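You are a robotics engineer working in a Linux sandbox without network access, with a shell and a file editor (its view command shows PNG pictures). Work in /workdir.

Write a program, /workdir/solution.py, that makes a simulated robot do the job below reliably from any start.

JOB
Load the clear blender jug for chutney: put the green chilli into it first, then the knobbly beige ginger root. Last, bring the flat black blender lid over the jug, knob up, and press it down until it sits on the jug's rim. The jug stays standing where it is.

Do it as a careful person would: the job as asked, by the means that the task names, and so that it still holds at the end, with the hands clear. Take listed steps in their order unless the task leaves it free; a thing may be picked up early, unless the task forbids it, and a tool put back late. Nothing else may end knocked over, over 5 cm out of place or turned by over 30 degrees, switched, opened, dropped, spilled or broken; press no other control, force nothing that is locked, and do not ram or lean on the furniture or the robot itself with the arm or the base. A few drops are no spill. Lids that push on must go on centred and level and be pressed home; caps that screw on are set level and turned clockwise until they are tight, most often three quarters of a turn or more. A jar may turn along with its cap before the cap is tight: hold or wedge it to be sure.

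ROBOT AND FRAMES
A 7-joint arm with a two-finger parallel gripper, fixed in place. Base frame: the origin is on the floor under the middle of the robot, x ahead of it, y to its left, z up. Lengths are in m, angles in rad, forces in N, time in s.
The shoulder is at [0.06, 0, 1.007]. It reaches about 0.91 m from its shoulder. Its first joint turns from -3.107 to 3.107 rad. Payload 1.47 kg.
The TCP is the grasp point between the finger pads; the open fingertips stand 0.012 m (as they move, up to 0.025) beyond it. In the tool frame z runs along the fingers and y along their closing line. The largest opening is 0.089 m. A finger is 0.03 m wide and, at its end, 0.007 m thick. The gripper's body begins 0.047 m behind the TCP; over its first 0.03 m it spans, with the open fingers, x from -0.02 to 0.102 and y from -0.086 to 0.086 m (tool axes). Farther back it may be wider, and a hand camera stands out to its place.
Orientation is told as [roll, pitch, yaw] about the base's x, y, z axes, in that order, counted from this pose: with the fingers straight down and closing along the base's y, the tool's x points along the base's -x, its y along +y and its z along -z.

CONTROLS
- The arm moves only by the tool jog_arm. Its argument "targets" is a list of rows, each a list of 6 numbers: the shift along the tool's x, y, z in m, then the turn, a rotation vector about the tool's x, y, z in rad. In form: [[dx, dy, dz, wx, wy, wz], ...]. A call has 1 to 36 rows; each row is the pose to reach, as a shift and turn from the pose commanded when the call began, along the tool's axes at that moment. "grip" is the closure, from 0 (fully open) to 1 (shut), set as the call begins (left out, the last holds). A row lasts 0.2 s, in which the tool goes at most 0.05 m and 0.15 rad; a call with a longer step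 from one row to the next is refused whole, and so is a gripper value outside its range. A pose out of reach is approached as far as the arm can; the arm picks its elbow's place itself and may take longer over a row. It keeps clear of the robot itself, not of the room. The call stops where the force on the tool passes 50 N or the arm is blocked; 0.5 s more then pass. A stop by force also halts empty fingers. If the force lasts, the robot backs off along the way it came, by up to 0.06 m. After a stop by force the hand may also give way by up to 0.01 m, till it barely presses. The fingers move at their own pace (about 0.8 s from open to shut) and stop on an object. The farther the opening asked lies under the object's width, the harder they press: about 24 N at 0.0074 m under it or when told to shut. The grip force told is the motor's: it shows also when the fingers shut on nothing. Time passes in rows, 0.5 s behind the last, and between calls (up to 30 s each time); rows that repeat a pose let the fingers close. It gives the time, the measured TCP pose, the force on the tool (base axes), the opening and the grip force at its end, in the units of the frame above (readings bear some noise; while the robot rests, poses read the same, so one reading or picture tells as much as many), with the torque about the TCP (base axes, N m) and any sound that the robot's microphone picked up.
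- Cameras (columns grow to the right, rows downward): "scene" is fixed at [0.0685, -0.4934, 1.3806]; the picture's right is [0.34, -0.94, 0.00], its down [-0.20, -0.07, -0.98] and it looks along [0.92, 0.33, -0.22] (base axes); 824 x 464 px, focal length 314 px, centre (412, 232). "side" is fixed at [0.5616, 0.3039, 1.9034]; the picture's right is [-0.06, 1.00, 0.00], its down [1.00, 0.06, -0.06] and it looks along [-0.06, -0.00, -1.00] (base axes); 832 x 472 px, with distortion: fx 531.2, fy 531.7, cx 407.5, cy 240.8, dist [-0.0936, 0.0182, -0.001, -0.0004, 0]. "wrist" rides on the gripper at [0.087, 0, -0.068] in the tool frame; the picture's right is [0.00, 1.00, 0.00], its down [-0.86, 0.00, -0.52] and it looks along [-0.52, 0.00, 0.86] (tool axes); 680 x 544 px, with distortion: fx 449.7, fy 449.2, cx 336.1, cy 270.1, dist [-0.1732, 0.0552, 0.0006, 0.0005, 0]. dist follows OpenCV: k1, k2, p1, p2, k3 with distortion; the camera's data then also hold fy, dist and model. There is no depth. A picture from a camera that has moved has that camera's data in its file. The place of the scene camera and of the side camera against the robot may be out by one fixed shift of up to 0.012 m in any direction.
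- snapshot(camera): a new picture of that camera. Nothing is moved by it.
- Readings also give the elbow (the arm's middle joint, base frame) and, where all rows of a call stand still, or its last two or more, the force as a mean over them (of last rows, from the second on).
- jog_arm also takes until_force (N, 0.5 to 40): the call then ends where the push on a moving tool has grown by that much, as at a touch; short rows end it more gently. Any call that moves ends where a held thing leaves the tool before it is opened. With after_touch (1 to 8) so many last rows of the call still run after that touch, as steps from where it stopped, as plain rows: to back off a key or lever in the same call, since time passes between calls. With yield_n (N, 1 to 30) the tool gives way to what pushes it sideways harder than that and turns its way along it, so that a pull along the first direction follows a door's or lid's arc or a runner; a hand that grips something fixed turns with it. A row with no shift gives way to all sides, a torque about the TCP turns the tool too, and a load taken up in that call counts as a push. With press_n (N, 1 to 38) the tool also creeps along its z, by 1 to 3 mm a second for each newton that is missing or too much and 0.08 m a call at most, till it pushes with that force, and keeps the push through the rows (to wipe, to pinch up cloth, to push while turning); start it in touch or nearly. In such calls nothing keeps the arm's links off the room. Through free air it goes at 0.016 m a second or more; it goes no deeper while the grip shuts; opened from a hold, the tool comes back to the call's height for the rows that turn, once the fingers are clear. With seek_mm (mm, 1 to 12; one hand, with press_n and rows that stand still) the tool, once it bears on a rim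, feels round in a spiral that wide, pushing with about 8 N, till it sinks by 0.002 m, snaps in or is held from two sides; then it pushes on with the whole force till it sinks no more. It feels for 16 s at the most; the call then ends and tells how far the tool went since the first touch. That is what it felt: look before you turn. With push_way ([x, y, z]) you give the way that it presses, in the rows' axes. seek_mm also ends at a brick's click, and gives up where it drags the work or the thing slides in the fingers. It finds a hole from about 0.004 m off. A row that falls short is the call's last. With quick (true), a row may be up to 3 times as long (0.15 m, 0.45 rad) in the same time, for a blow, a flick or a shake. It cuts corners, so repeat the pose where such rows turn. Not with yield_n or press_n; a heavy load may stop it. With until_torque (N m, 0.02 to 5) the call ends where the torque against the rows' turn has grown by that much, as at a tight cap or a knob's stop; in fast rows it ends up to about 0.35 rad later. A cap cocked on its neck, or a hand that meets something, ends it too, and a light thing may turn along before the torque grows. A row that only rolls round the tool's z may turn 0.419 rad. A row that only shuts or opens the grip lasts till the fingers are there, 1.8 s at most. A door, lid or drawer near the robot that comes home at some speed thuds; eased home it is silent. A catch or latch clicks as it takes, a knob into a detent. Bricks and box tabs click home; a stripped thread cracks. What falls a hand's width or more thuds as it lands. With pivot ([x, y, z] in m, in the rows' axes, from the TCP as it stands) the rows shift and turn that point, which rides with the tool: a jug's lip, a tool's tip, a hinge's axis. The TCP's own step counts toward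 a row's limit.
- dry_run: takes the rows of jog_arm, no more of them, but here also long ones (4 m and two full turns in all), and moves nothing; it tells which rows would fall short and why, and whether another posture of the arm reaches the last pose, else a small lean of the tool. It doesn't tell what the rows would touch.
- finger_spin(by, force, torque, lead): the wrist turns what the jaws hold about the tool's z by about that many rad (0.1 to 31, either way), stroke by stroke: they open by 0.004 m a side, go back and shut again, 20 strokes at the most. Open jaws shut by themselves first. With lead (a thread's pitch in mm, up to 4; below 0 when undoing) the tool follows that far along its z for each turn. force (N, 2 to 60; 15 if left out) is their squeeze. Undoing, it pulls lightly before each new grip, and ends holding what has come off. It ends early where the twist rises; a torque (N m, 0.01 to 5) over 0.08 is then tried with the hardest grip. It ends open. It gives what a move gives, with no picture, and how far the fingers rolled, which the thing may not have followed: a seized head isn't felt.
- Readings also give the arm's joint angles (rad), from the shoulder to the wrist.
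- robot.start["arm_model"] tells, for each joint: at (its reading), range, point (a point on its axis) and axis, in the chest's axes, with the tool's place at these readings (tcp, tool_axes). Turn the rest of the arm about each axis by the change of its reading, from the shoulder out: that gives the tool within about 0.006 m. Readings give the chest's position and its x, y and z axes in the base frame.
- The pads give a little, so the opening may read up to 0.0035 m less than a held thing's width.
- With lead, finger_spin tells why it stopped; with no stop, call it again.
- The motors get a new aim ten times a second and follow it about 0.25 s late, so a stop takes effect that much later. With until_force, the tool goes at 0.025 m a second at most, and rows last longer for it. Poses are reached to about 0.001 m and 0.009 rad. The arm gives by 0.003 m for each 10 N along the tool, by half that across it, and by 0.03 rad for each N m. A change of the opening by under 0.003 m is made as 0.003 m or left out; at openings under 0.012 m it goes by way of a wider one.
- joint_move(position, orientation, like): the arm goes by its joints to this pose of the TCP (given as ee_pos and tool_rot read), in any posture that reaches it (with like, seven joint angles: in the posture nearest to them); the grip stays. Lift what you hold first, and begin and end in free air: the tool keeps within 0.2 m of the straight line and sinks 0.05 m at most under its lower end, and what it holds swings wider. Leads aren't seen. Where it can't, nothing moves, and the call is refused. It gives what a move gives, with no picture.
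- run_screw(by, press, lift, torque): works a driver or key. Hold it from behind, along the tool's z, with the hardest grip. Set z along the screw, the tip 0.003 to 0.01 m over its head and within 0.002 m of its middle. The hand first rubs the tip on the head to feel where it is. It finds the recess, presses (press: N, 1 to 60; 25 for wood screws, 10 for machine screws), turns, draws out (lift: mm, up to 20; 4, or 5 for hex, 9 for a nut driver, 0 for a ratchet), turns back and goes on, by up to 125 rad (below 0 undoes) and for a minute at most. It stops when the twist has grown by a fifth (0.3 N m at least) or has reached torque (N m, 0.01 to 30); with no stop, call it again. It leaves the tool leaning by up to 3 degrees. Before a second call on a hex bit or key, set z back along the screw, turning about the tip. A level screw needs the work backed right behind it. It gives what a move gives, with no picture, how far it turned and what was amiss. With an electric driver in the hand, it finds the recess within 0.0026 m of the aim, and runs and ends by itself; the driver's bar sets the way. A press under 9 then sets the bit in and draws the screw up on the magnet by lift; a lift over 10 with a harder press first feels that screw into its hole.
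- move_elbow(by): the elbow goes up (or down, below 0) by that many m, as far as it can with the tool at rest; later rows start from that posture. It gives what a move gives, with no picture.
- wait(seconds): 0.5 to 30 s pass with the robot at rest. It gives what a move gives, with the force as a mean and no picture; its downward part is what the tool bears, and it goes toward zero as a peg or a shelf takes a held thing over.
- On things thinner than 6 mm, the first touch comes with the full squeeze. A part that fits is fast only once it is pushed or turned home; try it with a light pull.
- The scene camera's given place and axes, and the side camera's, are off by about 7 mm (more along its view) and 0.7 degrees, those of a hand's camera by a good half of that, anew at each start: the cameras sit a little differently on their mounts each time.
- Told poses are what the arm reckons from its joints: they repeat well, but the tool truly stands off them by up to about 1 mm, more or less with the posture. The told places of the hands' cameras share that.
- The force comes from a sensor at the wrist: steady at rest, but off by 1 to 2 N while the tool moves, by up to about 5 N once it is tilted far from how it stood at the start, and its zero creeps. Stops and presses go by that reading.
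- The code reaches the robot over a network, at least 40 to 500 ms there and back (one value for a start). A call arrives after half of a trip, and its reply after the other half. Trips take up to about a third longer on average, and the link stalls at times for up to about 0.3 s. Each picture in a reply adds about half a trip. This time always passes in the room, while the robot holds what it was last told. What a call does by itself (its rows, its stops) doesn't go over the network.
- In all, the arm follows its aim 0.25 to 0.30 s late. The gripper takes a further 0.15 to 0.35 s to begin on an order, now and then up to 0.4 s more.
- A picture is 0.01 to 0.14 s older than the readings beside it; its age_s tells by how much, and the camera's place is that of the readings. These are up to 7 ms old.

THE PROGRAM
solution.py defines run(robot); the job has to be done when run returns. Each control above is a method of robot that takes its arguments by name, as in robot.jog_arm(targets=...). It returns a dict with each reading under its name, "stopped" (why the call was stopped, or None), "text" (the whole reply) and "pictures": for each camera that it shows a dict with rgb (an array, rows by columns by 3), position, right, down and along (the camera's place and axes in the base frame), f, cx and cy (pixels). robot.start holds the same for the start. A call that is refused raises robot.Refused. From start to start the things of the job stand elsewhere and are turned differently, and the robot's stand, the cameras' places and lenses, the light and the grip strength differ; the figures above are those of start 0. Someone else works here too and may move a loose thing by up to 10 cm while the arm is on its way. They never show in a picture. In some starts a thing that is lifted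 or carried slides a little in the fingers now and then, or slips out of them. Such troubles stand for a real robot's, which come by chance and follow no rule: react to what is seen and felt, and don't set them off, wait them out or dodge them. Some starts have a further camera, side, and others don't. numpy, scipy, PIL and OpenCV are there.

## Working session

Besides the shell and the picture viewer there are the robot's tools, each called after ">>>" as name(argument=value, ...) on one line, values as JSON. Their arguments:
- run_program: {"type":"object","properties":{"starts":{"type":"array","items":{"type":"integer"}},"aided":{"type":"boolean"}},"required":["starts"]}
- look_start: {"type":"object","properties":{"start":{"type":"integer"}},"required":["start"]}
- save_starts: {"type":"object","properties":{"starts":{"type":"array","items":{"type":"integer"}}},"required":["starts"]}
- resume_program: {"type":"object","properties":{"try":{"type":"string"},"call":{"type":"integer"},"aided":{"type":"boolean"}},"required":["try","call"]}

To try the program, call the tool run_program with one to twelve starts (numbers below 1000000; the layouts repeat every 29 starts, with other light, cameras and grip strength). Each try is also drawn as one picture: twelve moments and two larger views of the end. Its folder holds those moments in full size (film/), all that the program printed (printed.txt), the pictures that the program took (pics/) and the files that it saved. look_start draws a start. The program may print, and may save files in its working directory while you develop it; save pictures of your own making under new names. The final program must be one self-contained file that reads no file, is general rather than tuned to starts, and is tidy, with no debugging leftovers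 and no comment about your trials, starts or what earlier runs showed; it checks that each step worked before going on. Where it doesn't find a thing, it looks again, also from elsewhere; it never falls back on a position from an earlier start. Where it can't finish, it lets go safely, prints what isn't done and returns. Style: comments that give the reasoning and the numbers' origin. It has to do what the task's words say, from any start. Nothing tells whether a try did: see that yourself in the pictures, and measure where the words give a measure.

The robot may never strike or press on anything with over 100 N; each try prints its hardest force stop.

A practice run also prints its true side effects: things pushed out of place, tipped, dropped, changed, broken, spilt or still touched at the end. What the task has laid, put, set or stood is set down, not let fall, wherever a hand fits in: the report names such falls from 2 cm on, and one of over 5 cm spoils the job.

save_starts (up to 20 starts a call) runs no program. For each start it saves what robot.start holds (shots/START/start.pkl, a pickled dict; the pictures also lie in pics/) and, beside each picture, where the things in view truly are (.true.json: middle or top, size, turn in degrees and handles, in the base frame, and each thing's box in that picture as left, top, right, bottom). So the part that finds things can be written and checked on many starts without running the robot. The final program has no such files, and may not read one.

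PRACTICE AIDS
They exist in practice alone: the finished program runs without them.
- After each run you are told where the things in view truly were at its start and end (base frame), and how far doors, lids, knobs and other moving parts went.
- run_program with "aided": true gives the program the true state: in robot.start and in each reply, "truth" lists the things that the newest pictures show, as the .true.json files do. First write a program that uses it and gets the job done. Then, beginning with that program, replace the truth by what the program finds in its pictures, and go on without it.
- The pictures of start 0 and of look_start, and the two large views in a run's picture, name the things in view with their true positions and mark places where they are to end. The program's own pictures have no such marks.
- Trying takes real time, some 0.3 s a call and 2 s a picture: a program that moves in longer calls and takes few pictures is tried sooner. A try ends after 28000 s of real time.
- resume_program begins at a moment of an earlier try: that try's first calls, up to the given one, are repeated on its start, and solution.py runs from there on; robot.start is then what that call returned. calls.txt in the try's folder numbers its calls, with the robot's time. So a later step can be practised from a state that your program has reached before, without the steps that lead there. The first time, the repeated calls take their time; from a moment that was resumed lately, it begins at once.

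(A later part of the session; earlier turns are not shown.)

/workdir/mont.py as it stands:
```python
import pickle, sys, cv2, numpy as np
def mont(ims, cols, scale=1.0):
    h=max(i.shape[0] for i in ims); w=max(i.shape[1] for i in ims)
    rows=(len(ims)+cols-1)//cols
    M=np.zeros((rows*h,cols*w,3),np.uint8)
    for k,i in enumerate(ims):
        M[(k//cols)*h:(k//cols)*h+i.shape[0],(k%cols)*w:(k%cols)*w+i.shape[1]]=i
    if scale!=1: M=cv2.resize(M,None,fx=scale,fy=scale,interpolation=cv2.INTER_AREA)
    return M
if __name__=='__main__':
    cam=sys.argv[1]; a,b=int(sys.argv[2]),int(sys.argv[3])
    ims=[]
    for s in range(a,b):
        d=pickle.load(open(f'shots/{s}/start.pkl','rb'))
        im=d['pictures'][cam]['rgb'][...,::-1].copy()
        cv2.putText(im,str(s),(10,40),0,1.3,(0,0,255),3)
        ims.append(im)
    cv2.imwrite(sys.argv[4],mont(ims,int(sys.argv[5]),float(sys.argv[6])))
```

View /workdir/v/side_a.png

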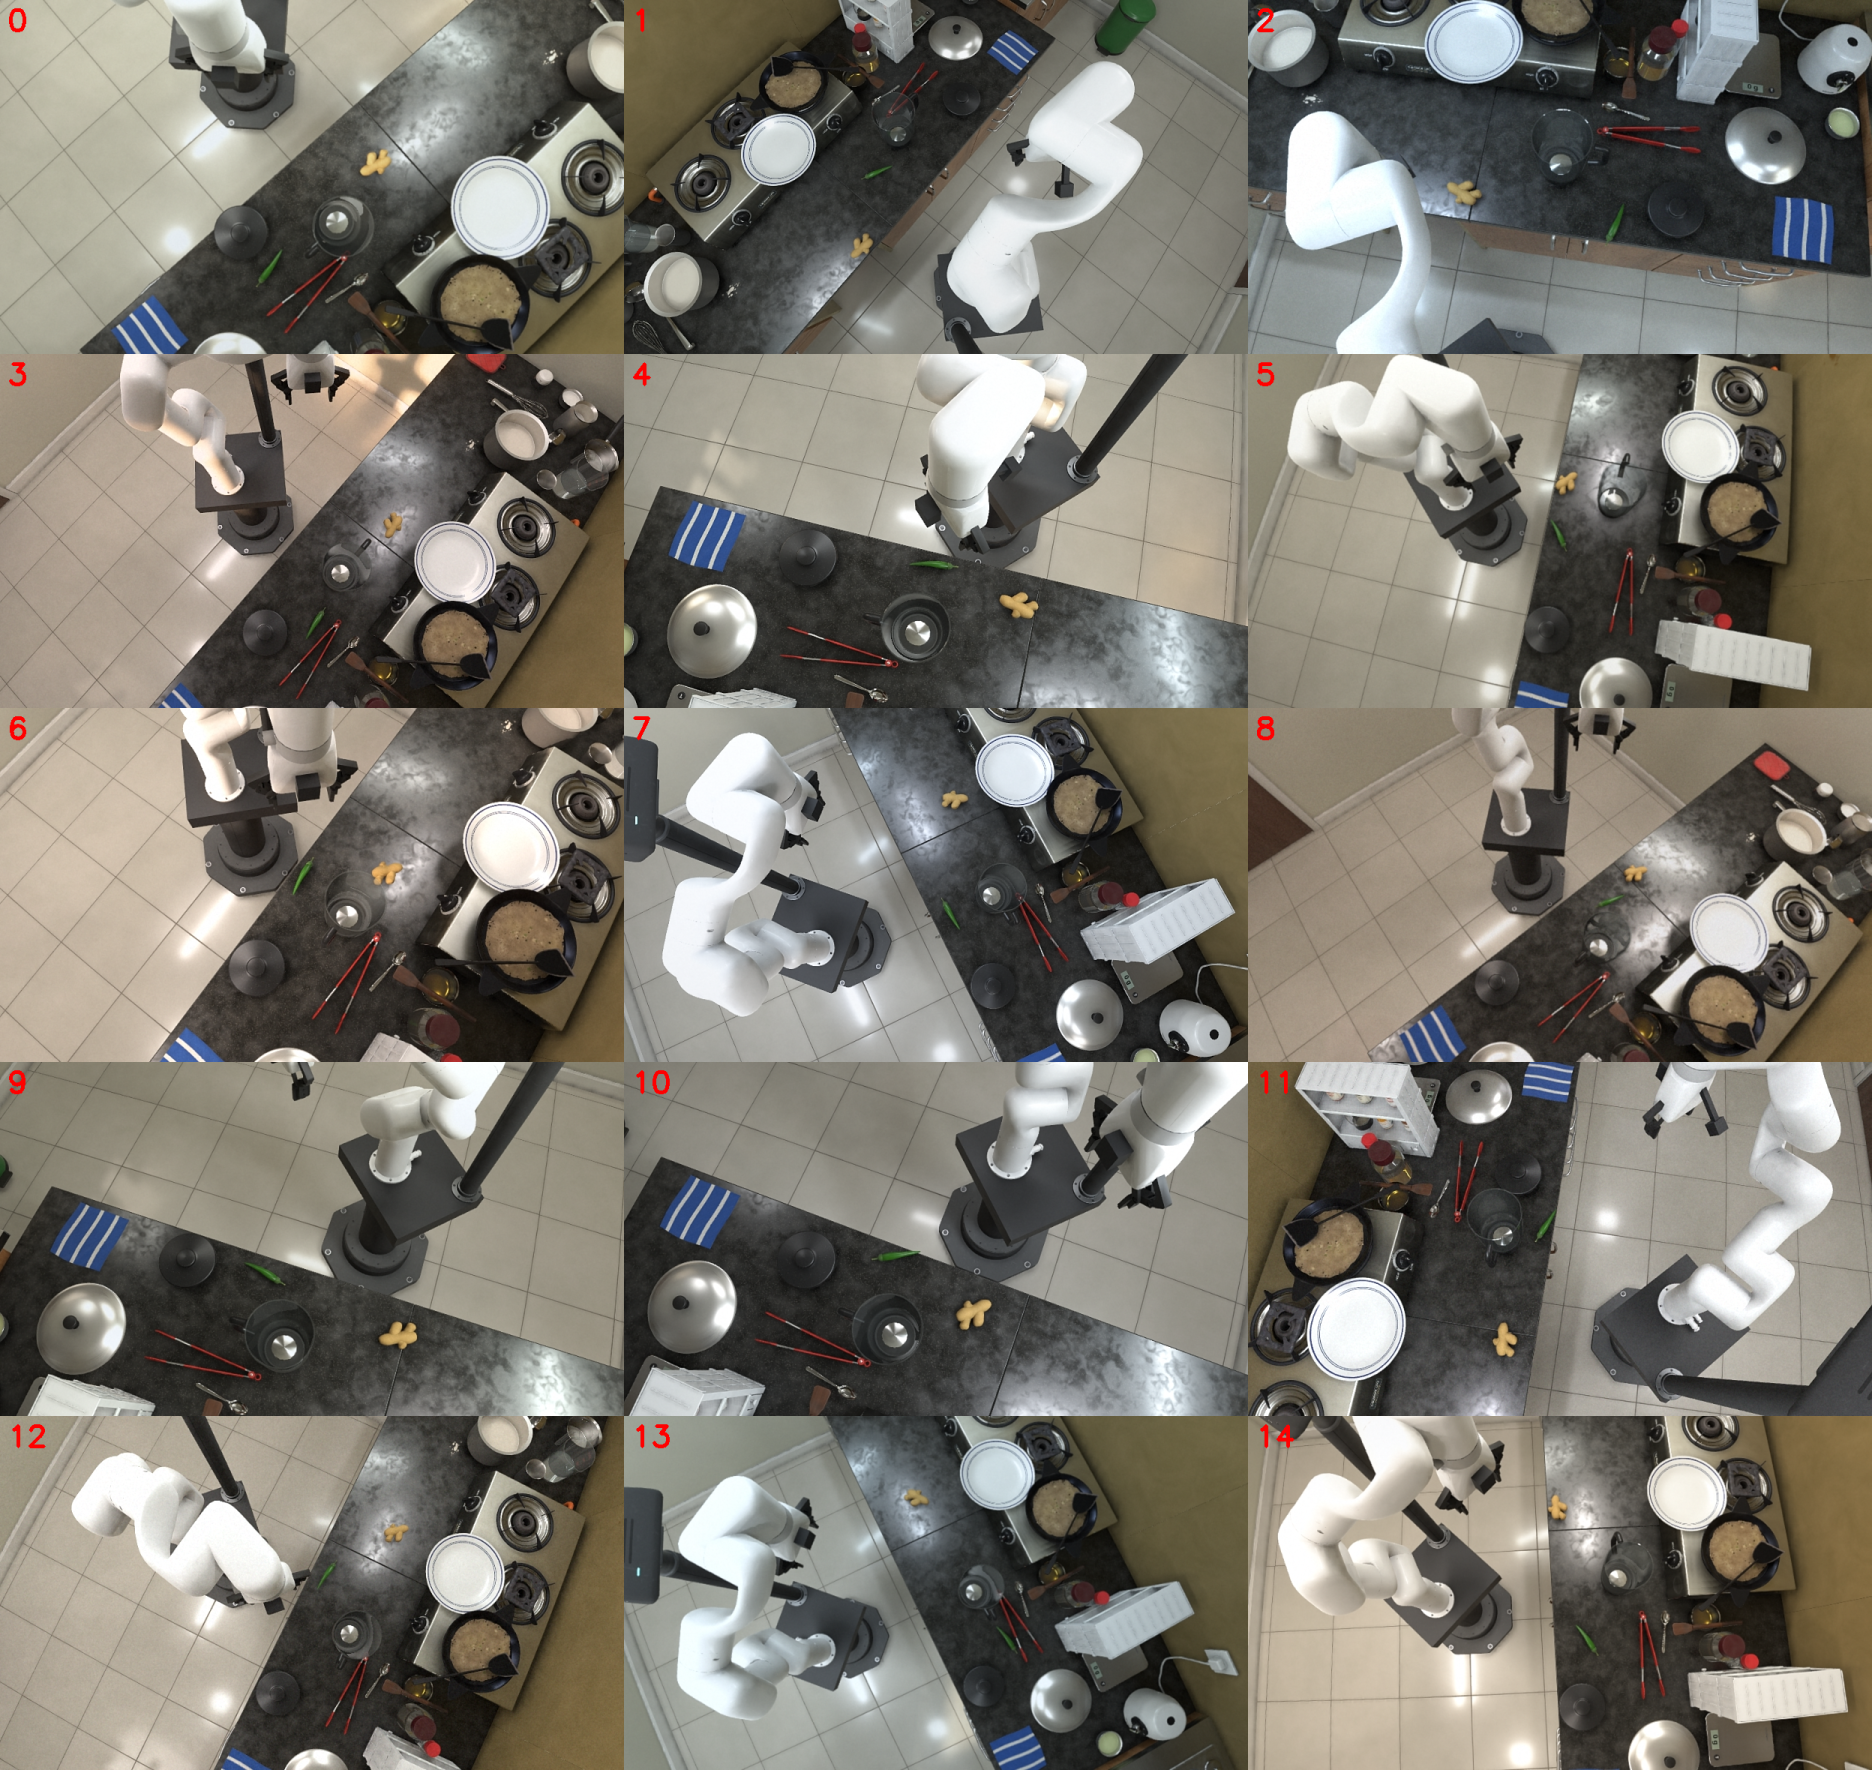

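View /workdir/v/wr_a.png

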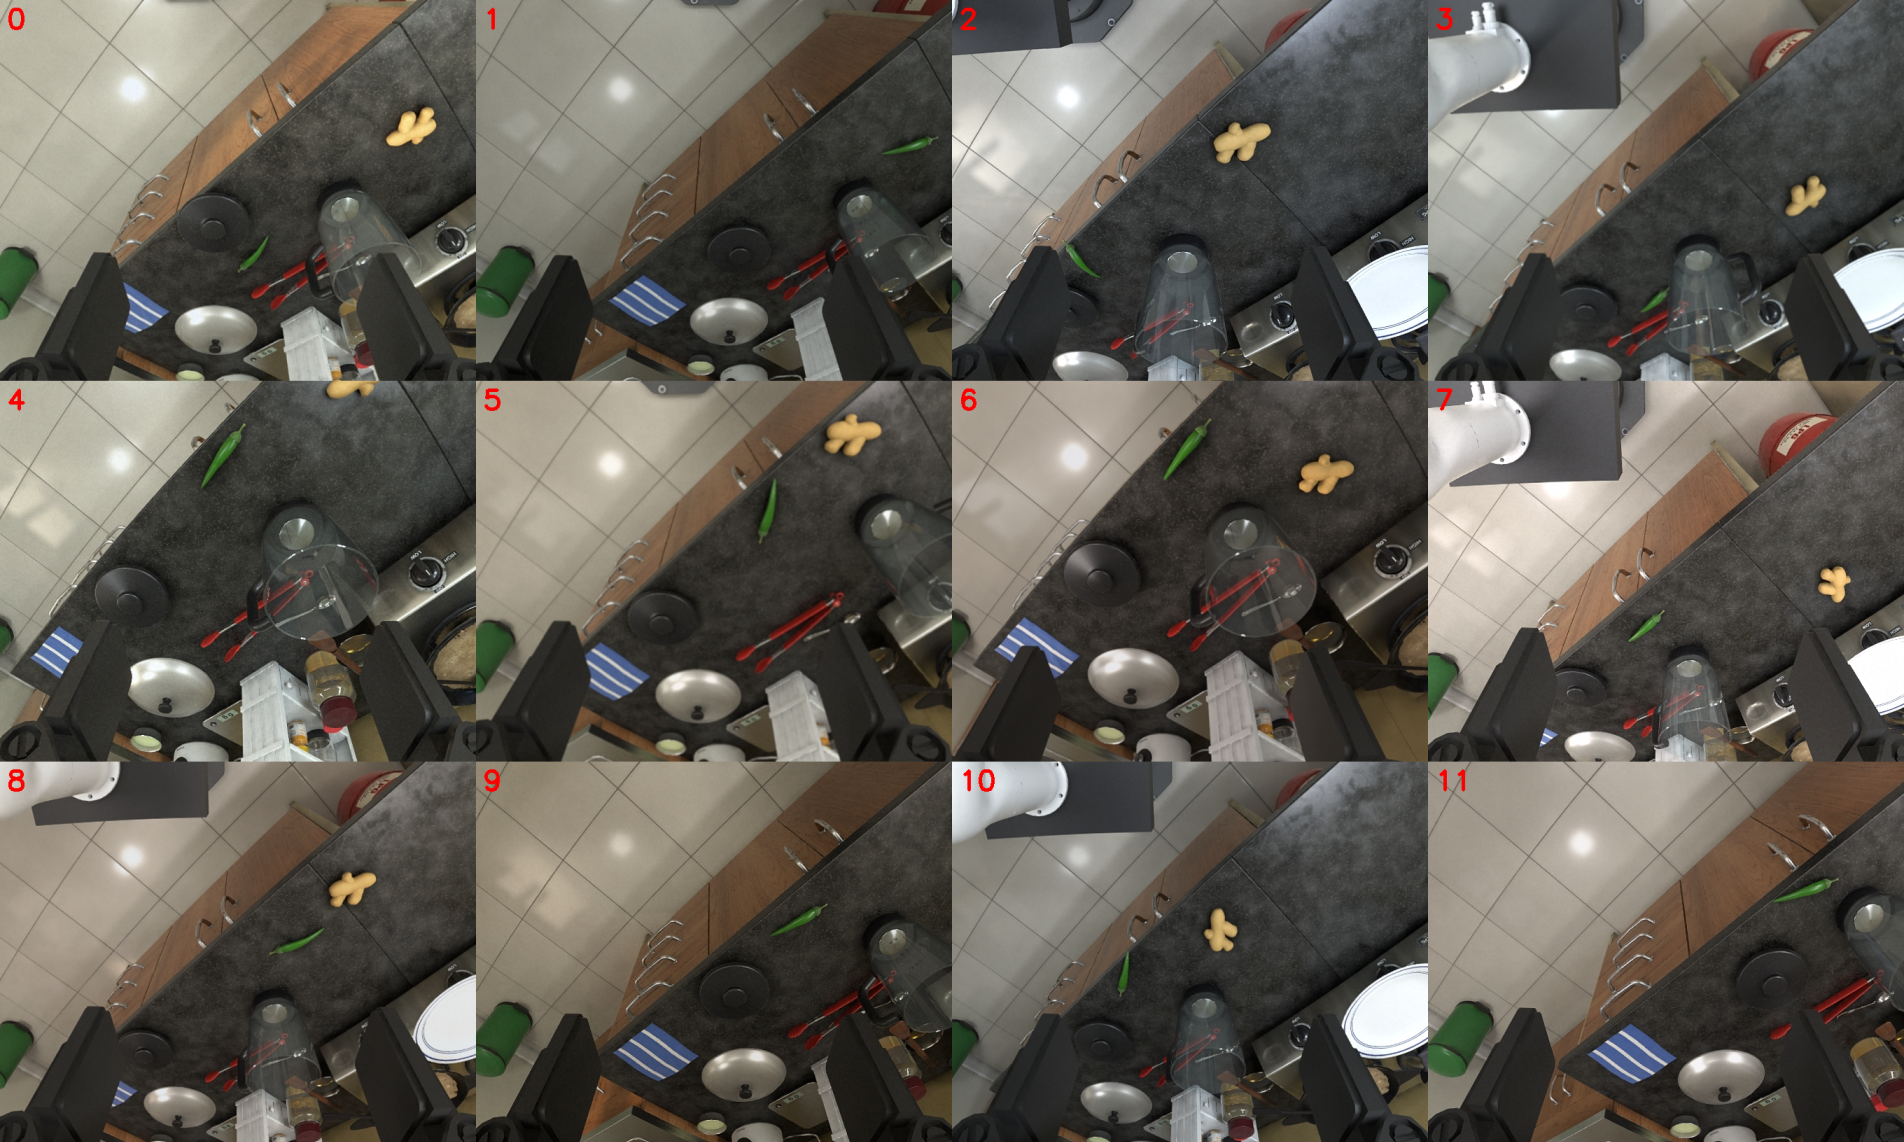

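```bash
cd /workdir; python3 -c "
import pickle,numpy as np
for s in range(40):
    d=pickle.load(open(f'shots/{s}/start.pkl','rb'))
    p=d['pictures']
    print(s,d['joint angles'],d['elbow'],np.round(p['scene']['position'],2),p['scene']['rgb'].shape[:2],round(p['scene']['f']))
"; python3 mont.py scene 0 8 v/sc_a.png 2 1.0
```

```text
0 [1.045, -0.284, -0.342, 1.447, -0.103, 1.96, -2.466] [0.0579, -0.0389, 1.3019] [ 0.07 -0.49  1.38] (464, 824) 314
1 [-1.545, -0.684, 0.588, 1.332, 0.51, 2.34, 2.443] [0.085, 0.152, 1.2619] [ 0.39 -0.64  1.53] (464, 824) 249
2 [1.25, -0.031, 0.005, 1.41, 0.0, 1.763, -1.887] [0.073, 0.041, 1.3019] [ 0.41 -0.48  1.38] (464, 824) 383
3 [1.47, -0.368, 0.01, 1.564, 0.003, 1.948, -1.656] [0.0539, -0.0559, 1.2991] [ 0.41 -0.49  1.53] (464, 824) 249
4 [0.583, -0.061, -0.002, 1.316, 0.0, 1.888, -2.56] [0.0891, 0.019, 1.3031] [ 0.22 -0.48  1.37] (464, 824) 332
5 [1.157, -0.529, -0.351, 1.59, -0.195, 2.046, -2.381] [0.034, -0.1041, 1.285] [ 0.06 -0.64  1.53] (464, 824) 288
6 [0.368, -0.026, 0.105, 1.208, 0.003, 1.958, -2.669] [0.099, 0.0207, 1.3011] [ 0.06 -0.63  1.38] (464, 824) 318
7 [1.447, -0.367, 0.012, 1.552, 0.005, 1.957, -1.682] [0.0521, -0.0551, 1.2991] [ 0.41 -0.63  1.38] (464, 824) 299
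8 [1.185, -0.311, 0.017, 1.358, 0.005, 2.094, -1.939] [0.0438, -0.036, 1.3019] [ 0.24 -0.49  1.38] (464, 824) 249
9 [-1.679, -0.735, 0.712, 1.393, 0.602, 2.253, 2.438] [0.112, 0.1621, 1.2509] [ 0.23 -0.49  1.38] (464, 824) 332
10 [1.281, -0.272, 0.009, 1.29, 0.003, 2.124, -1.85] [0.0521, -0.0271, 1.3029] [ 0.41 -0.63  1.38] (464, 824) 262
11 [1.777, -0.922, -0.691, 1.412, -0.792, 2.347, -2.447] [0.135, -0.1981, 1.216] [ 0.41 -0.49  1.38] (464, 824) 349
12 [0.852, -0.15, -0.201, 1.367, -0.033, 1.923, -2.498] [0.0729, -0.001, 1.3041] [ 0.22 -0.48  1.54] (464, 824) 249
13 [1.4, -0.295, 0.047, 1.386, 0.01, 2.053, -1.691] [0.052, -0.034, 1.303] [ 0.4  -0.63  1.38] (464, 824) 287
14 [1.18, -0.3, 0.024, 1.333, 0.009, 2.107, -1.936] [0.045, -0.0333, 1.3021] [ 0.41 -0.63  1.38] (464, 824) 296
15 [-0.695, -0.36, 0.251, 1.29, 0.11, 2.197, 2.747] [0.0262, 0.0459, 1.299] [ 0.06 -0.64  1.38] (464, 824) 338
16 [1.325, -0.23, 0.005, 1.553, 0.002, 1.819, -1.812] [0.0561, -0.015, 1.3042] [ 0.39 -0.49  1.37] (464, 824) 292
17 [1.564, -0.307, 0.016, 1.445, 0.005, 2.005, -1.56] [0.0592, -0.0381, 1.302] [0.39 0.64 1.53] (464, 824) 283
18 [1.25, -0.192, 0.014, 1.581, 0.003, 1.754, -1.878] [0.058, -0.0039, 1.3052] [ 0.39 -0.64  1.53] (464, 824) 348
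19 [1.021, -0.269, -0.316, 1.424, -0.089, 1.972, -2.459] [0.058, -0.0341, 1.3029] [0.23 0.49 1.53] (464, 824) 264
20 [1.223, -0.499, -0.421, 1.463, -0.232, 2.128, -2.417] [0.047, -0.1001, 1.2868] [0.06 0.49 1.37] (464, 824) 282
21 [0.637, -0.087, -0.047, 1.384, -0.003, 1.845, -2.555] [0.0829, 0.0139, 1.303] [ 0.22 -0.63  1.53] (464, 824) 288
22 [1.497, -0.55, -0.602, 1.248, -0.415, 2.316, -2.466] [0.0809, -0.1178, 1.2792] [0.06 0.49 1.53] (464, 824) 305
23 [1.264, -0.023, 0.038, 1.4, 0.0, 1.765, -1.84] [0.0719, 0.0451, 1.3009] [0.4  0.64 1.53] (464, 824) 379
24 [1.508, -0.087, 0.019, 1.473, 0.002, 1.758, -1.614] [0.0609, 0.0271, 1.303] [0.05 0.64 1.53] (464, 824) 333
25 [1.454, -0.63, -0.548, 1.454, -0.391, 2.206, -2.384] [0.071, -0.1391, 1.27] [0.05 0.49 1.53] (464, 824) 283
26 [-1.752, -0.738, 0.764, 1.543, 0.571, 2.101, 2.32] [0.126, 0.1601, 1.2491] [0.05 0.64 1.53] (464, 824) 249
27 [1.08, -0.279, 0.014, 1.487, 0.003, 1.932, -2.046] [0.0449, -0.026, 1.3029] [ 0.22 -0.48  1.38] (464, 824) 295
28 [1.114, -0.365, -0.363, 1.267, -0.159, 2.21, -2.466] [0.0512, -0.0609, 1.298] [ 0.22 -0.48  1.38] (464, 824) 300
29 [1.258, -0.37, 0.012, 1.511, 0.005, 2.0, -1.866] [0.0419, -0.0541, 1.2989] [ 0.39 -0.48  1.53] (464, 824) 372
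30 [1.29, -0.461, -0.463, 1.353, -0.248, 2.192, -2.421] [0.058, -0.0909, 1.2899] [ 0.41 -0.48  1.38] (464, 824) 322
31 [1.562, -0.848, -0.553, 1.475, -0.585, 2.344, -2.402] [0.0858, -0.1899, 1.2341] [ 0.21 -0.63  1.38] (464, 824) 299
32 [0.771, -0.23, 0.002, 1.403, 0.0, 1.967, -2.368] [0.0491, -0.0111, 1.3038] [ 0.22 -0.48  1.38] (464, 824) 354
33 [0.991, -0.286, 0.052, 1.279, 0.019, 2.149, -2.086] [0.0398, -0.0261, 1.3029] [ 0.39 -0.64  1.38] (464, 824) 282
34 [1.119, -0.342, -0.387, 1.56, -0.136, 1.895, -2.435] [0.0551, -0.0559, 1.2991] [ 0.05 -0.48  1.37] (464, 824) 311
35 [1.522, -0.546, -0.721, 1.602, -0.372, 1.939, -2.407] [0.089, -0.1199, 1.2778] [ 0.06 -0.64  1.38] (464, 824) 327
36 [0.85, -0.188, 0.161, 1.351, 0.035, 1.974, -2.119] [0.0508, 0.0031, 1.3051] [ 0.41 -0.48  1.38] (464, 824) 325
37 [1.157, -0.567, -0.36, 1.663, -0.209, 2.009, -2.379] [0.03, -0.1141, 1.2809] [ 0.41 -0.64  1.38] (464, 824) 252
38 [0.824, -0.342, 0.012, 1.717, 0.003, 1.766, -2.307] [0.026, -0.035, 1.3011] [ 0.06 -0.64  1.38] (464, 824) 286
39 [1.67, -0.677, -0.597, 1.271, -0.538, 2.382, -2.368] [0.104, -0.1461, 1.2628] [ 0.23 -0.48  1.38] (464, 824) 338
```

View /workdir/v/sc_a.png

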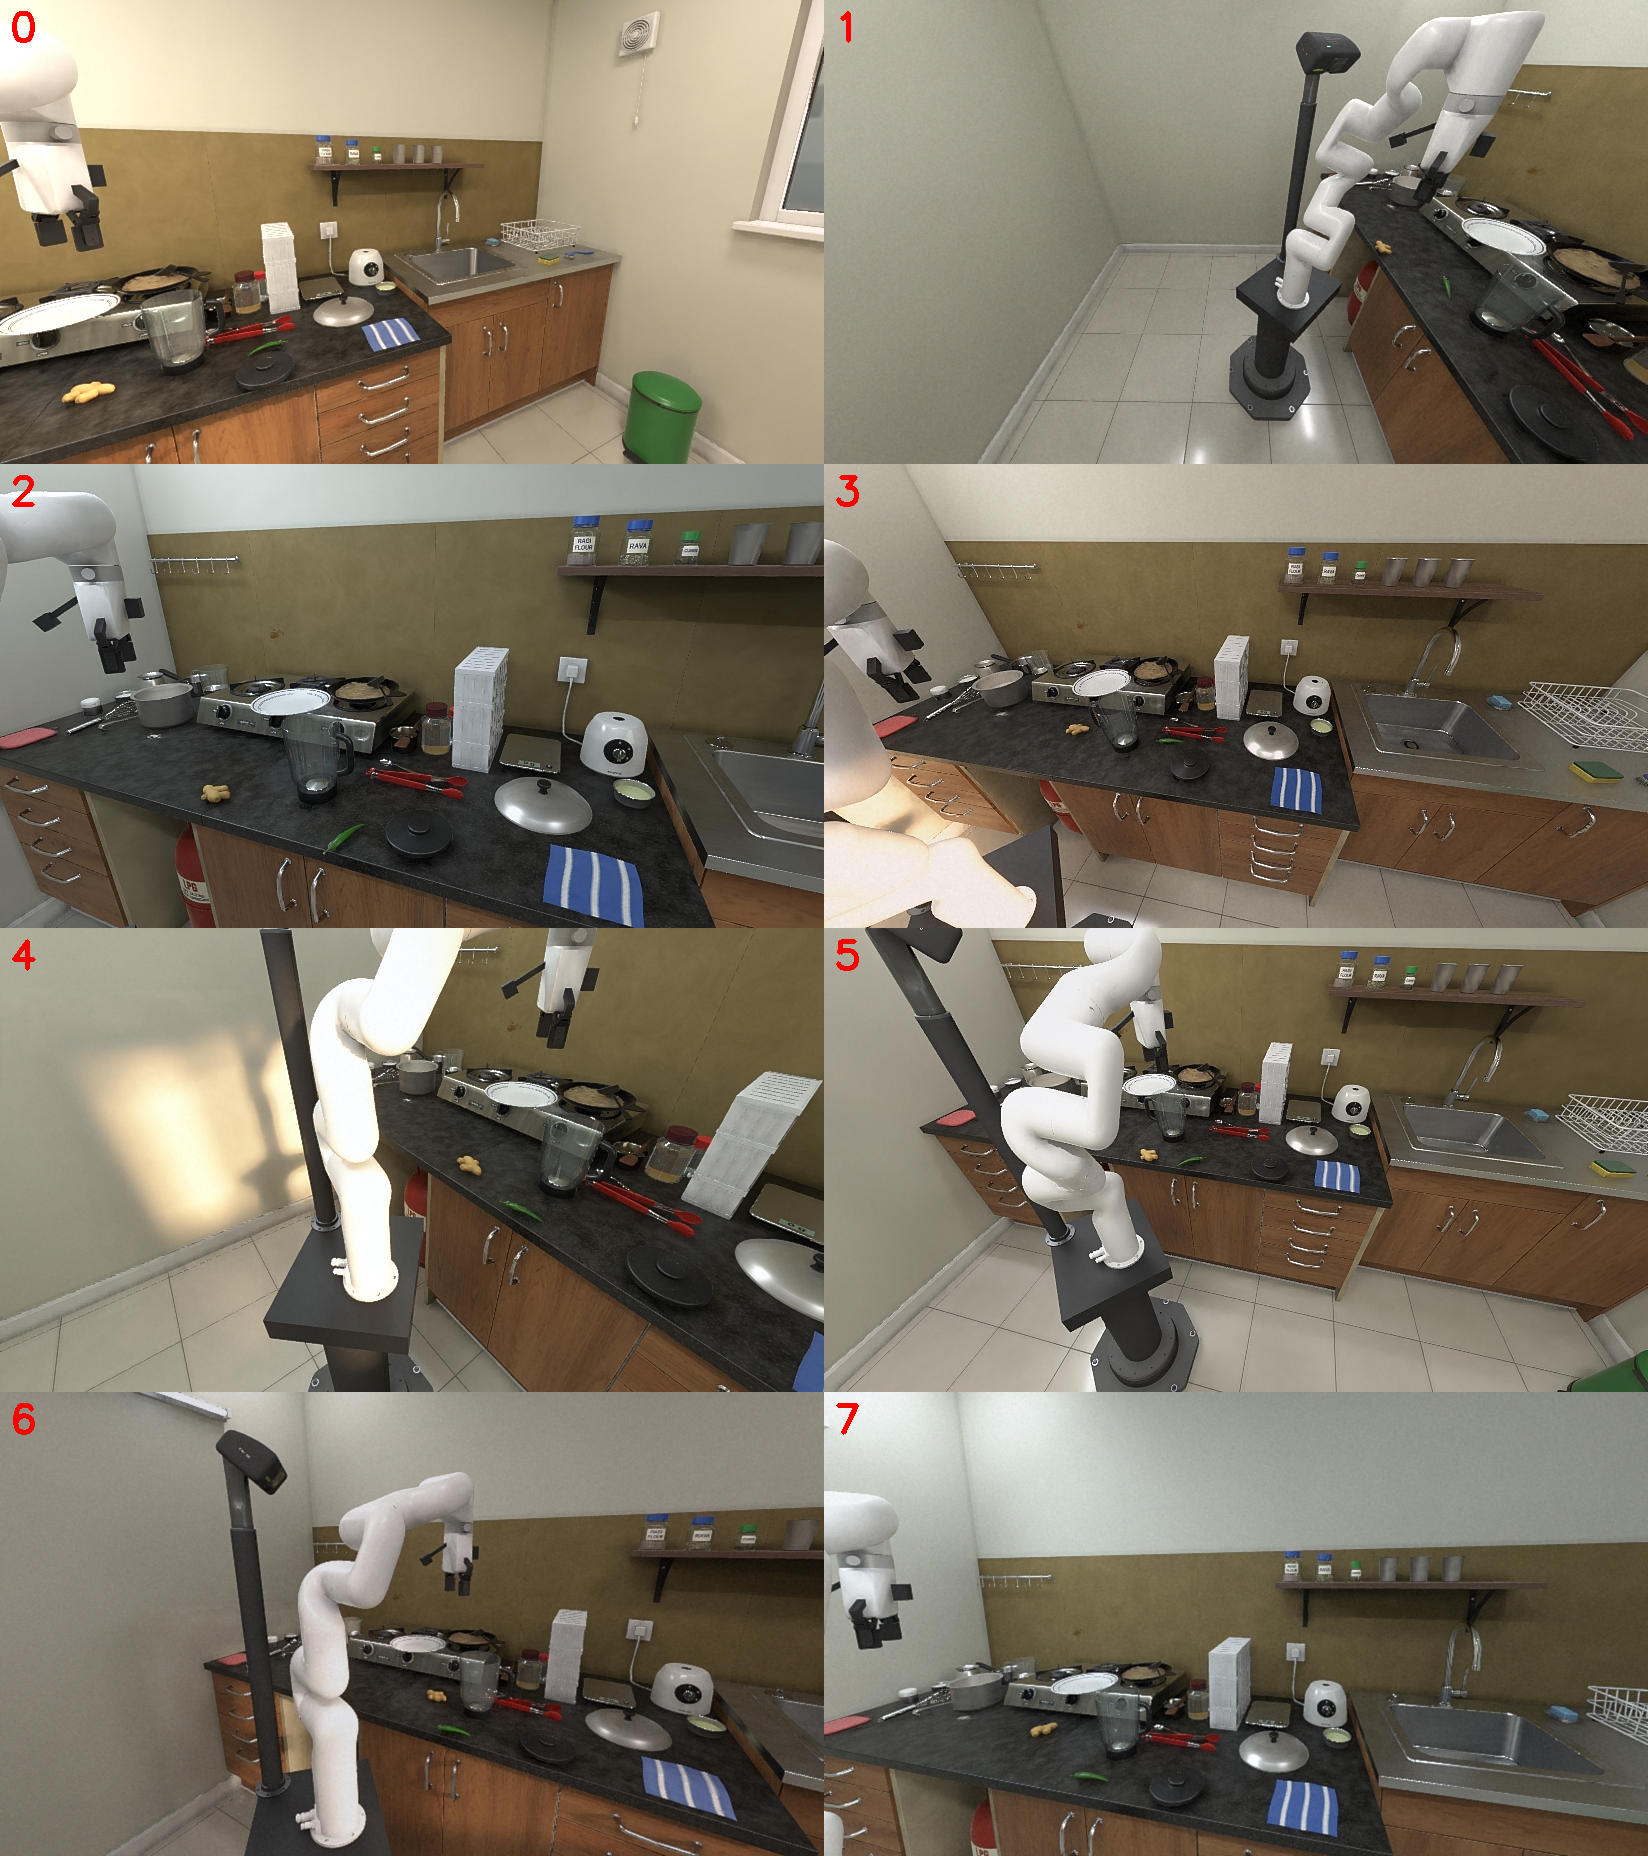

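```bash
cd /workdir; mkdir -p dev; cat > dev/base.py <<'E'
import numpy as np, cv2, pickle
from scipy.spatial.transform import Rotation as Rot
from scipy.optimize import least_squares

DOWN = np.diag([-1.0, 1.0, -1.0])
def unit(v):
    v = np.asarray(v, float); return v / np.linalg.norm(v)
def rotv(v): return Rot.from_rotvec(v).as_matrix()
def logr(R): return Rot.from_matrix(R).as_rotvec()
def from_rpy(a): return Rot.from_euler('xyz', a).as_matrix() @ DOWN
def to_rpy(R): return Rot.from_matrix(R @ DOWN).as_euler('xyz')
def hand(heading, lean=0.0, side=0.0):
    """camera side (tool x) faces heading; lean>0 swings the fingers toward heading"""
    return rotv([0, 0, heading + np.pi]) @ DOWN @ rotv([0, lean, 0]) @ rotv([side, 0, 0])

class Kin:
    def __init__(s, start):
        m = start['arm_model']; C = np.array(start['chest axes']).T; o = np.array(start['chest position'])
        s.q0 = np.array(m['at']); s.rng = np.array(m['range'])
        s.pt = np.array(m['point']) @ C.T + o; s.ax = np.array(m['axis']) @ C.T
        s.ax /= np.linalg.norm(s.ax, axis=1)[:, None]
        s.tcp = C @ m['tcp'] + o; s.R = Rot.from_matrix(C @ np.array(m['tool_axes']).T).as_matrix()
    def fk(s, q):
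        R = np.eye(3); t = np.zeros(3); P = []; A = []
        for i in range(7):
            P.append(R @ s.pt[i] + t); A.append(R @ s.ax[i])
            r = cv2.Rodrigues(s.ax[i] * (q[i] - s.q0[i]))[0]
            t = t + R @ (s.pt[i] - r @ s.pt[i]); R = R @ r
        return R @ s.tcp + t, R @ s.R, np.array(P), np.array(A)
    def ik(s, p, R, q=None):
        az = np.arctan2(p[1], p[0] - 0.06)
        if q is None:
            q = np.array([az, 0.2, 0, 1.3, 0, 1.1, 0.0])
            x = R[:, 0]
            q[6] = -((np.arctan2(x[1], x[0]) - az + np.pi) % (2 * np.pi) - np.pi)
        q = np.array(q, float)
        W = np.array([1, 1, .3, 1, 1, 1, 1.])
        for _ in range(60):
            t, Rq, P, A = s.fk(q)
            e = np.r_[p - t, 0.3 * logr(R @ Rq.T)]
            if np.linalg.norm(e) < 2e-4: return q
            J = np.vstack([np.cross(A, t - P).T, 0.3 * A.T]) * W
            d = W * (J.T @ np.linalg.solve(J @ J.T + 1e-4 * np.eye(6), e))
            q = np.clip(q + d * min(1, 0.4 / np.abs(d).max()), s.rng[:, 0], s.rng[:, 1])
        return None

class Arm:
    def __init__(s, robot):
        s.r = robot; s.kin = Kin(robot.start); s.take(robot.start)
    def take(s, rep):
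        s.last = rep; s.p = np.array(rep['ee_pos']); s.R = from_rpy(rep['tool_rot']); s.q = np.array(rep['joint angles'])
        return rep
    def rows(s, way, step=0.04, turn=0.12):
        out = []; p0, R0 = s.p, s.R
        for p, R in way:
            p = np.asarray(p, float); w = logr(R0.T @ R)
            n = max(1, int(np.ceil(max(np.linalg.norm(p - p0) / step, np.linalg.norm(w) / turn))))
            for k in range(1, n + 1):
                pk = p0 + (p - p0) * k / n; Rk = R0 @ rotv(w * k / n)
                out.append([*(s.R.T @ (pk - s.p)), *logr(s.R.T @ Rk)])
            p0, R0 = p, R
        return [[float(x) for x in r] for r in out]
    def go(s, p, R=None, step=0.04, turn=0.12, **kw):
        R = s.R if R is None else R
        while True:
            rows = s.rows([(p, R)], step, turn)
            rep = s.take(s.r.jog_arm(targets=rows[:34] + ([rows[-1]] if len(rows) <= 34 and not kw else []), **kw))
            if len(rows) <= 34 or rep['stopped']: return rep
    def jump(s, p, R):
        q = s.kin.ik(np.array(p), R)
        return s.take(s.r.joint_move(position=[float(x) for x in p], orientation=[float(x) for x in to_rpy(R)], like=[float(x) for x in q]))
    def grip(s, g, n=1):
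        return s.take(s.r.jog_arm(targets=[[0] * 6] * n, grip=g))
E
cat > dev/ex1.py <<'E'
def run(robot):
    a = Arm(robot)
    T = {t['name']: t for t in robot.start['truth']}
    print(T)
    j = T['blender jug']; y = np.radians(j['yaw'])
    jug = np.array(j['centre'][:2]) - 0.027 * np.array([np.cos(y), np.sin(y)])
    lid = np.array(T['blender lid']['centre'][:2])
    az = lambda p: np.arctan2(p[1], p[0] - 0.06)
    def show(tag, rep): print(tag, '|', rep['text'].replace('\n', '; '), '|', list(rep.get('pictures', {})))
    def look(target, dist, heading, lean, tag, jump=False):
        R = hand(heading, lean)
        d = R @ unit([-0.52 + 0.2, 0, 0.86 + 0.1])
        p = np.array(target) - dist * d - R @ [0.087, 0, -0.068]
        print(tag, p, a.kin.ik(p, R))
        if a.kin.ik(p, R) is None: return
        show(tag, a.jump(p, R) if jump else a.go(p, R))
        show('snap', robot.snapshot(camera='wrist'))
    look([*jug, 0.8], 0.5, az(jug), 0.52, 'high', True)
    print(robot.dry_run(targets=a.rows([(a.p + [0.4, 0.2, 0], a.R)], 1.0)))
    look([*jug, 0.8], 0.38, az(jug), 0.52, 'jug')
    look([*jug, 0.9], 0.3, az(jug), 0.95, 'jug obl')
    look([*lid, 0.8], 0.38, az(lid), 0.52, 'lid')
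    look([*lid, 0.82], 0.2, az(lid), 0.35, 'lid close')
    look([*lid, 0.82], 0.22, az(lid), 1.35, 'lid side')
    show('snap', robot.snapshot(camera='scene'))
    show('snap', robot.snapshot(camera='side'))
    show('grip', a.grip(1.0))
    show('snap', robot.snapshot(camera='wrist'))
    show('grip', a.grip(0.5))
    show('grip', a.grip(0.25))
    show('grip', a.grip(0.75))
E
cat dev/base.py dev/ex1.py > solution.py; python3 - <<'E'
import pickle,sys
sys.path.insert(0,'/workdir/dev')
from base import *
d=pickle.load(open('/workdir/shots/0/start.pkl','rb'))
k=Kin(d)
print(k.fk(d['joint angles'])[:2])
d1=pickle.load(open('/workdir/shots/1/start.pkl','rb'))
print(k.fk(d1['joint angles'])[:2], d1['ee_pos'])
print(hand(0,0.3))
for lean in (0,0.1,0.2,0.3,0.5):
    print(lean,k.ik(np.array([0.607,0.398,1.05]),hand(0.63,lean)))
E
```

```text
(array([0.34623119, 0.18286849, 1.25707408]), array([[-9.99997812e-01, -1.30483736e-03,  1.63517514e-03],
       [-1.30496590e-03,  9.99999146e-01, -7.75429008e-05],
       [-1.63507256e-03, -7.96765789e-05, -9.99998660e-01]]))
(array([0.32023766, 0.00430445, 1.30128874]), array([[-9.99998919e-01, -1.26610221e-03, -7.48066724e-04],
       [-1.26757955e-03,  9.99997241e-01,  1.97771446e-03],
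       [ 7.45560671e-04,  1.97866056e-03, -9.99997765e-01]])) [0.3202, 0.0042, 1.3016]
[[ 9.55336489e-01 -1.22464680e-16  2.95520207e-01]
 [-1.16994977e-16 -1.00000000e+00 -3.61907875e-17]
 [ 2.95520207e-01  0.00000000e+00 -9.55336489e-01]]
0 None
0.1 [ 6.27949448e-01  7.72185029e-01 -6.03757051e-05  7.09588172e-01
  1.55800920e-04  1.55979734e+00 -1.58763512e-03]
0.2 [ 6.27918152e-01  5.88091716e-01 -6.28886062e-05  1.04778749e+00
  3.48197223e-04  1.30572259e+00 -1.71878253e-03]
0.3 [ 6.27884458e-01  4.74038502e-01 -5.84983322e-05  1.26360485e+00
  5.77633521e-04  1.10401350e+00 -1.89551862e-03]
0.5 [ 6.27843848e-01  3.22043750e-01 -3.83554201e-05  1.58031472e+00
  1.27778725e-03  7.39308194e-01 -2.49245248e-03]
```

>>> run_program(starts=[0], aided=true)

```text
start 0: the program ran to its end; ended at 20 s after 18 calls; force stops 0; side effects: none; picture: runs/003_start0/film.png
truly, at the start (base frame, m): chilli middle [0.745, 0.221, 0.81], turned -31.0 degrees; blender jug middle [0.626, 0.379, 0.903], turned -45.0 degrees; ginger root middle [0.441, 0.494, 0.814], turned 120.0 degrees; blender lid middle [0.651, 0.137, 0.819], turned 133.0 degrees
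truly, at the end (base frame, m): chilli middle [0.745, 0.221, 0.81], turned -31.0 degrees; blender jug middle [0.626, 0.379, 0.903], turned -45.0 degrees; ginger root middle [0.441, 0.494, 0.814], turned 120.0 degrees; blender lid middle [0.651, 0.137, 0.819], turned 133.0 degrees; tongs middle [0.806, 0.347, 0.815], turned -42.0 degrees; oil spoon middle [0.788, 0.435, 0.807], turned 127.0 degrees
truly, parts that move: right burner knob turns from 0 (shut) to 170 (open) degrees: 0 at the start, 0 to 0 on the way, 0 at the end

lid close | time: 12.4; ee_pos: [0.5889, 0.1228, 0.9256]; tool_rot: [0.002, 0.349, -2.913]; force: [0.2, 0.0, 0.2]; torque: [-0.01, 0.04, 0.01]; finger_gap: 0.0887; grip_force: 0.1; joint angles: [0.349, 0.082, -0.12, 2.196, 0.016, 0.515, -0.01]; elbow: [0.134, 0.0198, 1.295]; joints allow a turn about the tool's z of: [3.142, -2.967]; chest position: [-0.0002, 0.0001, 1.007]; chest axes: [[1.0, 0.0, 0.0], [0.0, 1.0, 0.0], [0.0, 0.0, 1.0]] | []
snap | taken | ['wrist']
lid side [0.51353351 0.10513383 0.83380975] None
snap | taken | ['scene']
snap | taken | ['side']
grip | time: 15.3; ee_pos: [0.5886, 0.1226, 0.9254]; tool_rot: [0.002, 0.349, -2.913]; force: [0.4, 0.1, -0.1]; mean force: [0.32, 0.06, 0.01]; torque: [-0.01, 0.05, 0.0]; finger_gap: 0.0; grip_force: 17.6; joint angles: [0.349, 0.082, -0.12, 2.197, 0.016, 0.513, -0.01]; elbow: [0.1331, 0.0201, 1.295]; joints allow a turn about the tool's z of: [3.142, -2.967]; chest position: [-0.0002, 0.0001, 1.007]; chest axes: [[1.0, 0.0, 0.0], [0.0, 1.0, 0.0], [0.0, 0.0, 1.0]] | []
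snap | taken | ['wrist']
grip | time: 17.2; ee_pos: [0.5886, 0.1227, 0.9255]; tool_rot: [0.002, 0.349, -2.913]; force: [0.6, 0.0, 0.1]; mean force: [0.35, 0.02, 0.0]; torque: [0.0, 0.08, 0.01]; finger_gap: 0.0439; grip_force: 0.0; joint angles: [0.349, 0.082, -0.12, 2.197, 0.016, 0.513, -0.01]; elbow: [0.1331, 0.0201, 1.295]; joints allow a turn about the tool's z of: [3.142, -2.967]; chest position: [-0.0002, 0.0001, 1.007]; chest axes: [[1.0, 0.0, 0.0], [0.0, 1.0, 0.0], [0.0, 0.0, 1.0]] | []
grip | time: 18.5; ee_pos: [0.5885, 0.1226, 0.9254]; tool_rot: [0.002, 0.349, -2.913]; force: [0.5, 0.0, -0.2]; mean force: [0.35, 0.03, 0.0]; torque: [-0.01, 0.05, 0.01]; finger_gap: 0.0668; grip_force: 0.0; joint angles: [0.349, 0.082, -0.12, 2.197, 0.016, 0.513, -0.01]; elbow: [0.1331, 0.0201, 1.295]; joints allow a turn about the tool's z of: [3.142, -2.967]; chest position: [-0.0002, 0.0001, 1.007]; chest axes: [[1.0, 0.0, 0.0], [0.0, 1.0, 0.0], [0.0, 0.0, 1.0]] | []
grip | time: 20.0; ee_pos: [0.5885, 0.1227, 0.9254]; tool_rot: [0.002, 0.349, -2.913]; force: [0.4, 0.1, 0.0]; mean force: [0.39, 0.02, 0.01]; torque: [-0.01, 0.05, 0.0]; finger_gap: 0.0223; grip_force: 0.1; joint angles: [0.349, 0.082, -0.12, 2.197, 0.016, 0.513, -0.01]; elbow: [0.1331, 0.0201, 1.295]; joints allow a turn about the tool's z of: [3.142, -2.967]; chest position: [-0.0002, 0.0001, 1.007]; chest axes: [[1.0, 0.0, 0.0], [0.0, 1.0, 0.0], [0.0, 0.0, 1.0]] | []
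```

```bash
cd /workdir; ls runs runs/003_start0 runs/003_start0/*/; head -c 3500 runs/003_start0/printed.txt | tail -c 2700; cat runs/003_start0/calls.txt | cut -c1-150 | head -8; cat > dev/mp.py <<'E'
import sys,cv2
sys.path.insert(0,'/workdir')
from mont import mont
out=sys.argv[1]; cols=int(sys.argv[2]); sc=float(sys.argv[3])
ims=[]
for f in sys.argv[4:]:
    im=cv2.imread(f); cv2.putText(im,f.split('/')[-1][:-4],(5,22),0,0.7,(0,0,255),2); ims.append(im)
cv2.imwrite(out,mont(ims,cols,sc))
E
python3 dev/mp.py v/a.png 3 1 $(ls runs/003_start0/pics/*wrist.png | tail -6)
```

```text
runs:
003_start0

runs/003_start0:
calls.txt
film
film.png
pics
printed.txt
solution.py

runs/003_start0/film/:
00_0s.png
01_0s.png
02_6s.png
03_6s.png
04_12s.png
05_12s.png
06_13s.png
07_13s.png
08_18s.png
09_18s.png
10_20s.png
11_20s.png

runs/003_start0/pics/:
000_scene.json
000_scene.png
000_side.json
000_side.png
000_wrist.json
000_wrist.png
002_wrist.json
002_wrist.png
006_wrist.json
006_wrist.png
008_wrist.json
008_wrist.png
010_wrist.json
010_wrist.png
013_wrist.json
013_wrist.png
014_scene.json
014_scene.png
015_side.json
015_side.png
017_wrist.json
017_wrist.png
238e-04  9.99142566e-01 -1.00766550e-03]
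high | time: 3.7; ee_pos: [0.4936, 0.3153, 1.1882]; tool_rot: [-0.005, 0.52, -2.515]; force: [0.1, -0.3, -0.2]; torque: [0.05, 0.01, 0.03]; finger_gap: 0.0887; grip_force: 0.1; joint angles: [0.641, -0.171, -0.012, 1.792, 0.003, 1.0, 0.0]; elbow: [0.062, 0.001, 1.305]; chest position: [-0.0002, 0.0001, 1.007]; chest axes: [[1.0, 0.0, 0.0], [0.0, 1.0, 0.0], [0.0, 0.0, 1.0]] | []
snap | taken | ['wrist']
{'stopped': None, 'text': 'would fall short: row 1 (row 1: the arm is stretched; short by 0.251 m and 0.0 rad; no clear posture reaches the last pose from here)', 'would fall short': 'row 1 (row 1: the arm is stretched; short by 0.251 m and 0.0 rad; no clear posture reaches the last pose from here)', 'truth': [{'name': 'chilli', 'centre': [0.745, 0.221, 0.81], 'size': [0.123, 0.018, 0.02], 'yaw': -31.0, 'tilt': 0, 'foot_top_z': [0.8, 0.82]}, {'name': 'blender jug', 'centre': [0.626, 0.379, 0.903], 'size': [0.19, 0.136, 0.205], 'yaw': -45.0, 'tilt': 0, 'foot_top_z': [0.8, 1.005], 'handles': [[0.684, 0.32, 0.927]]}, {'name': 'ginger root', 'centre': [0.441, 0.494, 0.814], 'size': [0.093, 0.066, 0.028], 'yaw': 120.0, 'tilt': 0, 'foot_top_z': [0.8, 0.828]}, {'name': 'blender lid', 'centre': [0.651, 0.137, 0.819], 'size': [0.148, 0.144, 0.039], 'yaw': 133.0, 'tilt': 0, 'foot_top_z': [0.8, 0.839], 'handles': [[0.651, 0.137, 0.833]]}], 'pictures': {}}
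jug [0.51267404 0.32949934 1.07031661] [ 6.28128400e-01 -9.34094051e-02 -1.08350510e-04  2.05016164e+00
  6.38607500e-04  6.64861355e-01 -1.18712933e-03]
jug | time: 5.9; ee_pos: [0.5128, 0.3294, 1.0694]; tool_rot: [0.003, 0.52, -2.51]; force: [0.1, 0.2, -0.4]; torque: [0.0, -0.01, 0.0]; finger_gap: 0.0887; grip_force: 0.0; joint angles: [0.628, -0.093, 0.002, 2.051, -0.003, 0.663, 0.0]; elbow: [0.0799, 0.0148, 1.3041]; joints allow a turn about the tool's z of: [2.967, -2.967]; chest position: [-0.0002, 0.0001, 1.007]; chest axes: [[1.0, 0.0, 0.0], [0.0, 1.0, 0.0], [0.0, 0.0, 1.0]] | []
snap | taken | ['wrist']
jug obl [0.46815961 0.29709749 1.03239568] [ 6.31153674e-01 -2.99468894e-01 -2.03440755e-03  2.65924793e+00
  4.52097036e-03 -1.68054430e-01 -4.73393989e-03]
jug obl | time: 7.9; ee_pos: [0.4686, 0.297, 1.0333]; tool_rot: [-0.004, 0.948, -2.515]; force: [0.2, 0.3, -0.5]; torque: [0.01, -0.01, -0.01]; finger_gap: 0.0887; grip_force: 0.0; joint angles: [0.63, -0.302, -0.003, 2.656, -0.007, -0.159, 0.007]; elbow: [0.03, -0.022, 1.302]; joints allow a turn about the tool's z of: [4.363, -4.363]; chest position: [-0.0002, 0.0001, 1.007]; chest axes: [[1.0, 0.0, 0.0], [0.0, 1.0, 0.0], [0.0, 0.0, 1.0]] | []
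snap | taken | ['wrist']
lid [0.53745609 0.11067933 1.07031661] [ 1 3.7 s joint_move
2 3.9 s snapshot
3 4.2 s dry_run
4 5.9 s jog_arm
5 6.1 s snapshot
6 7.9 s jog_arm
7 8.1 s snapshot
8 10.4 s jog_arm
```

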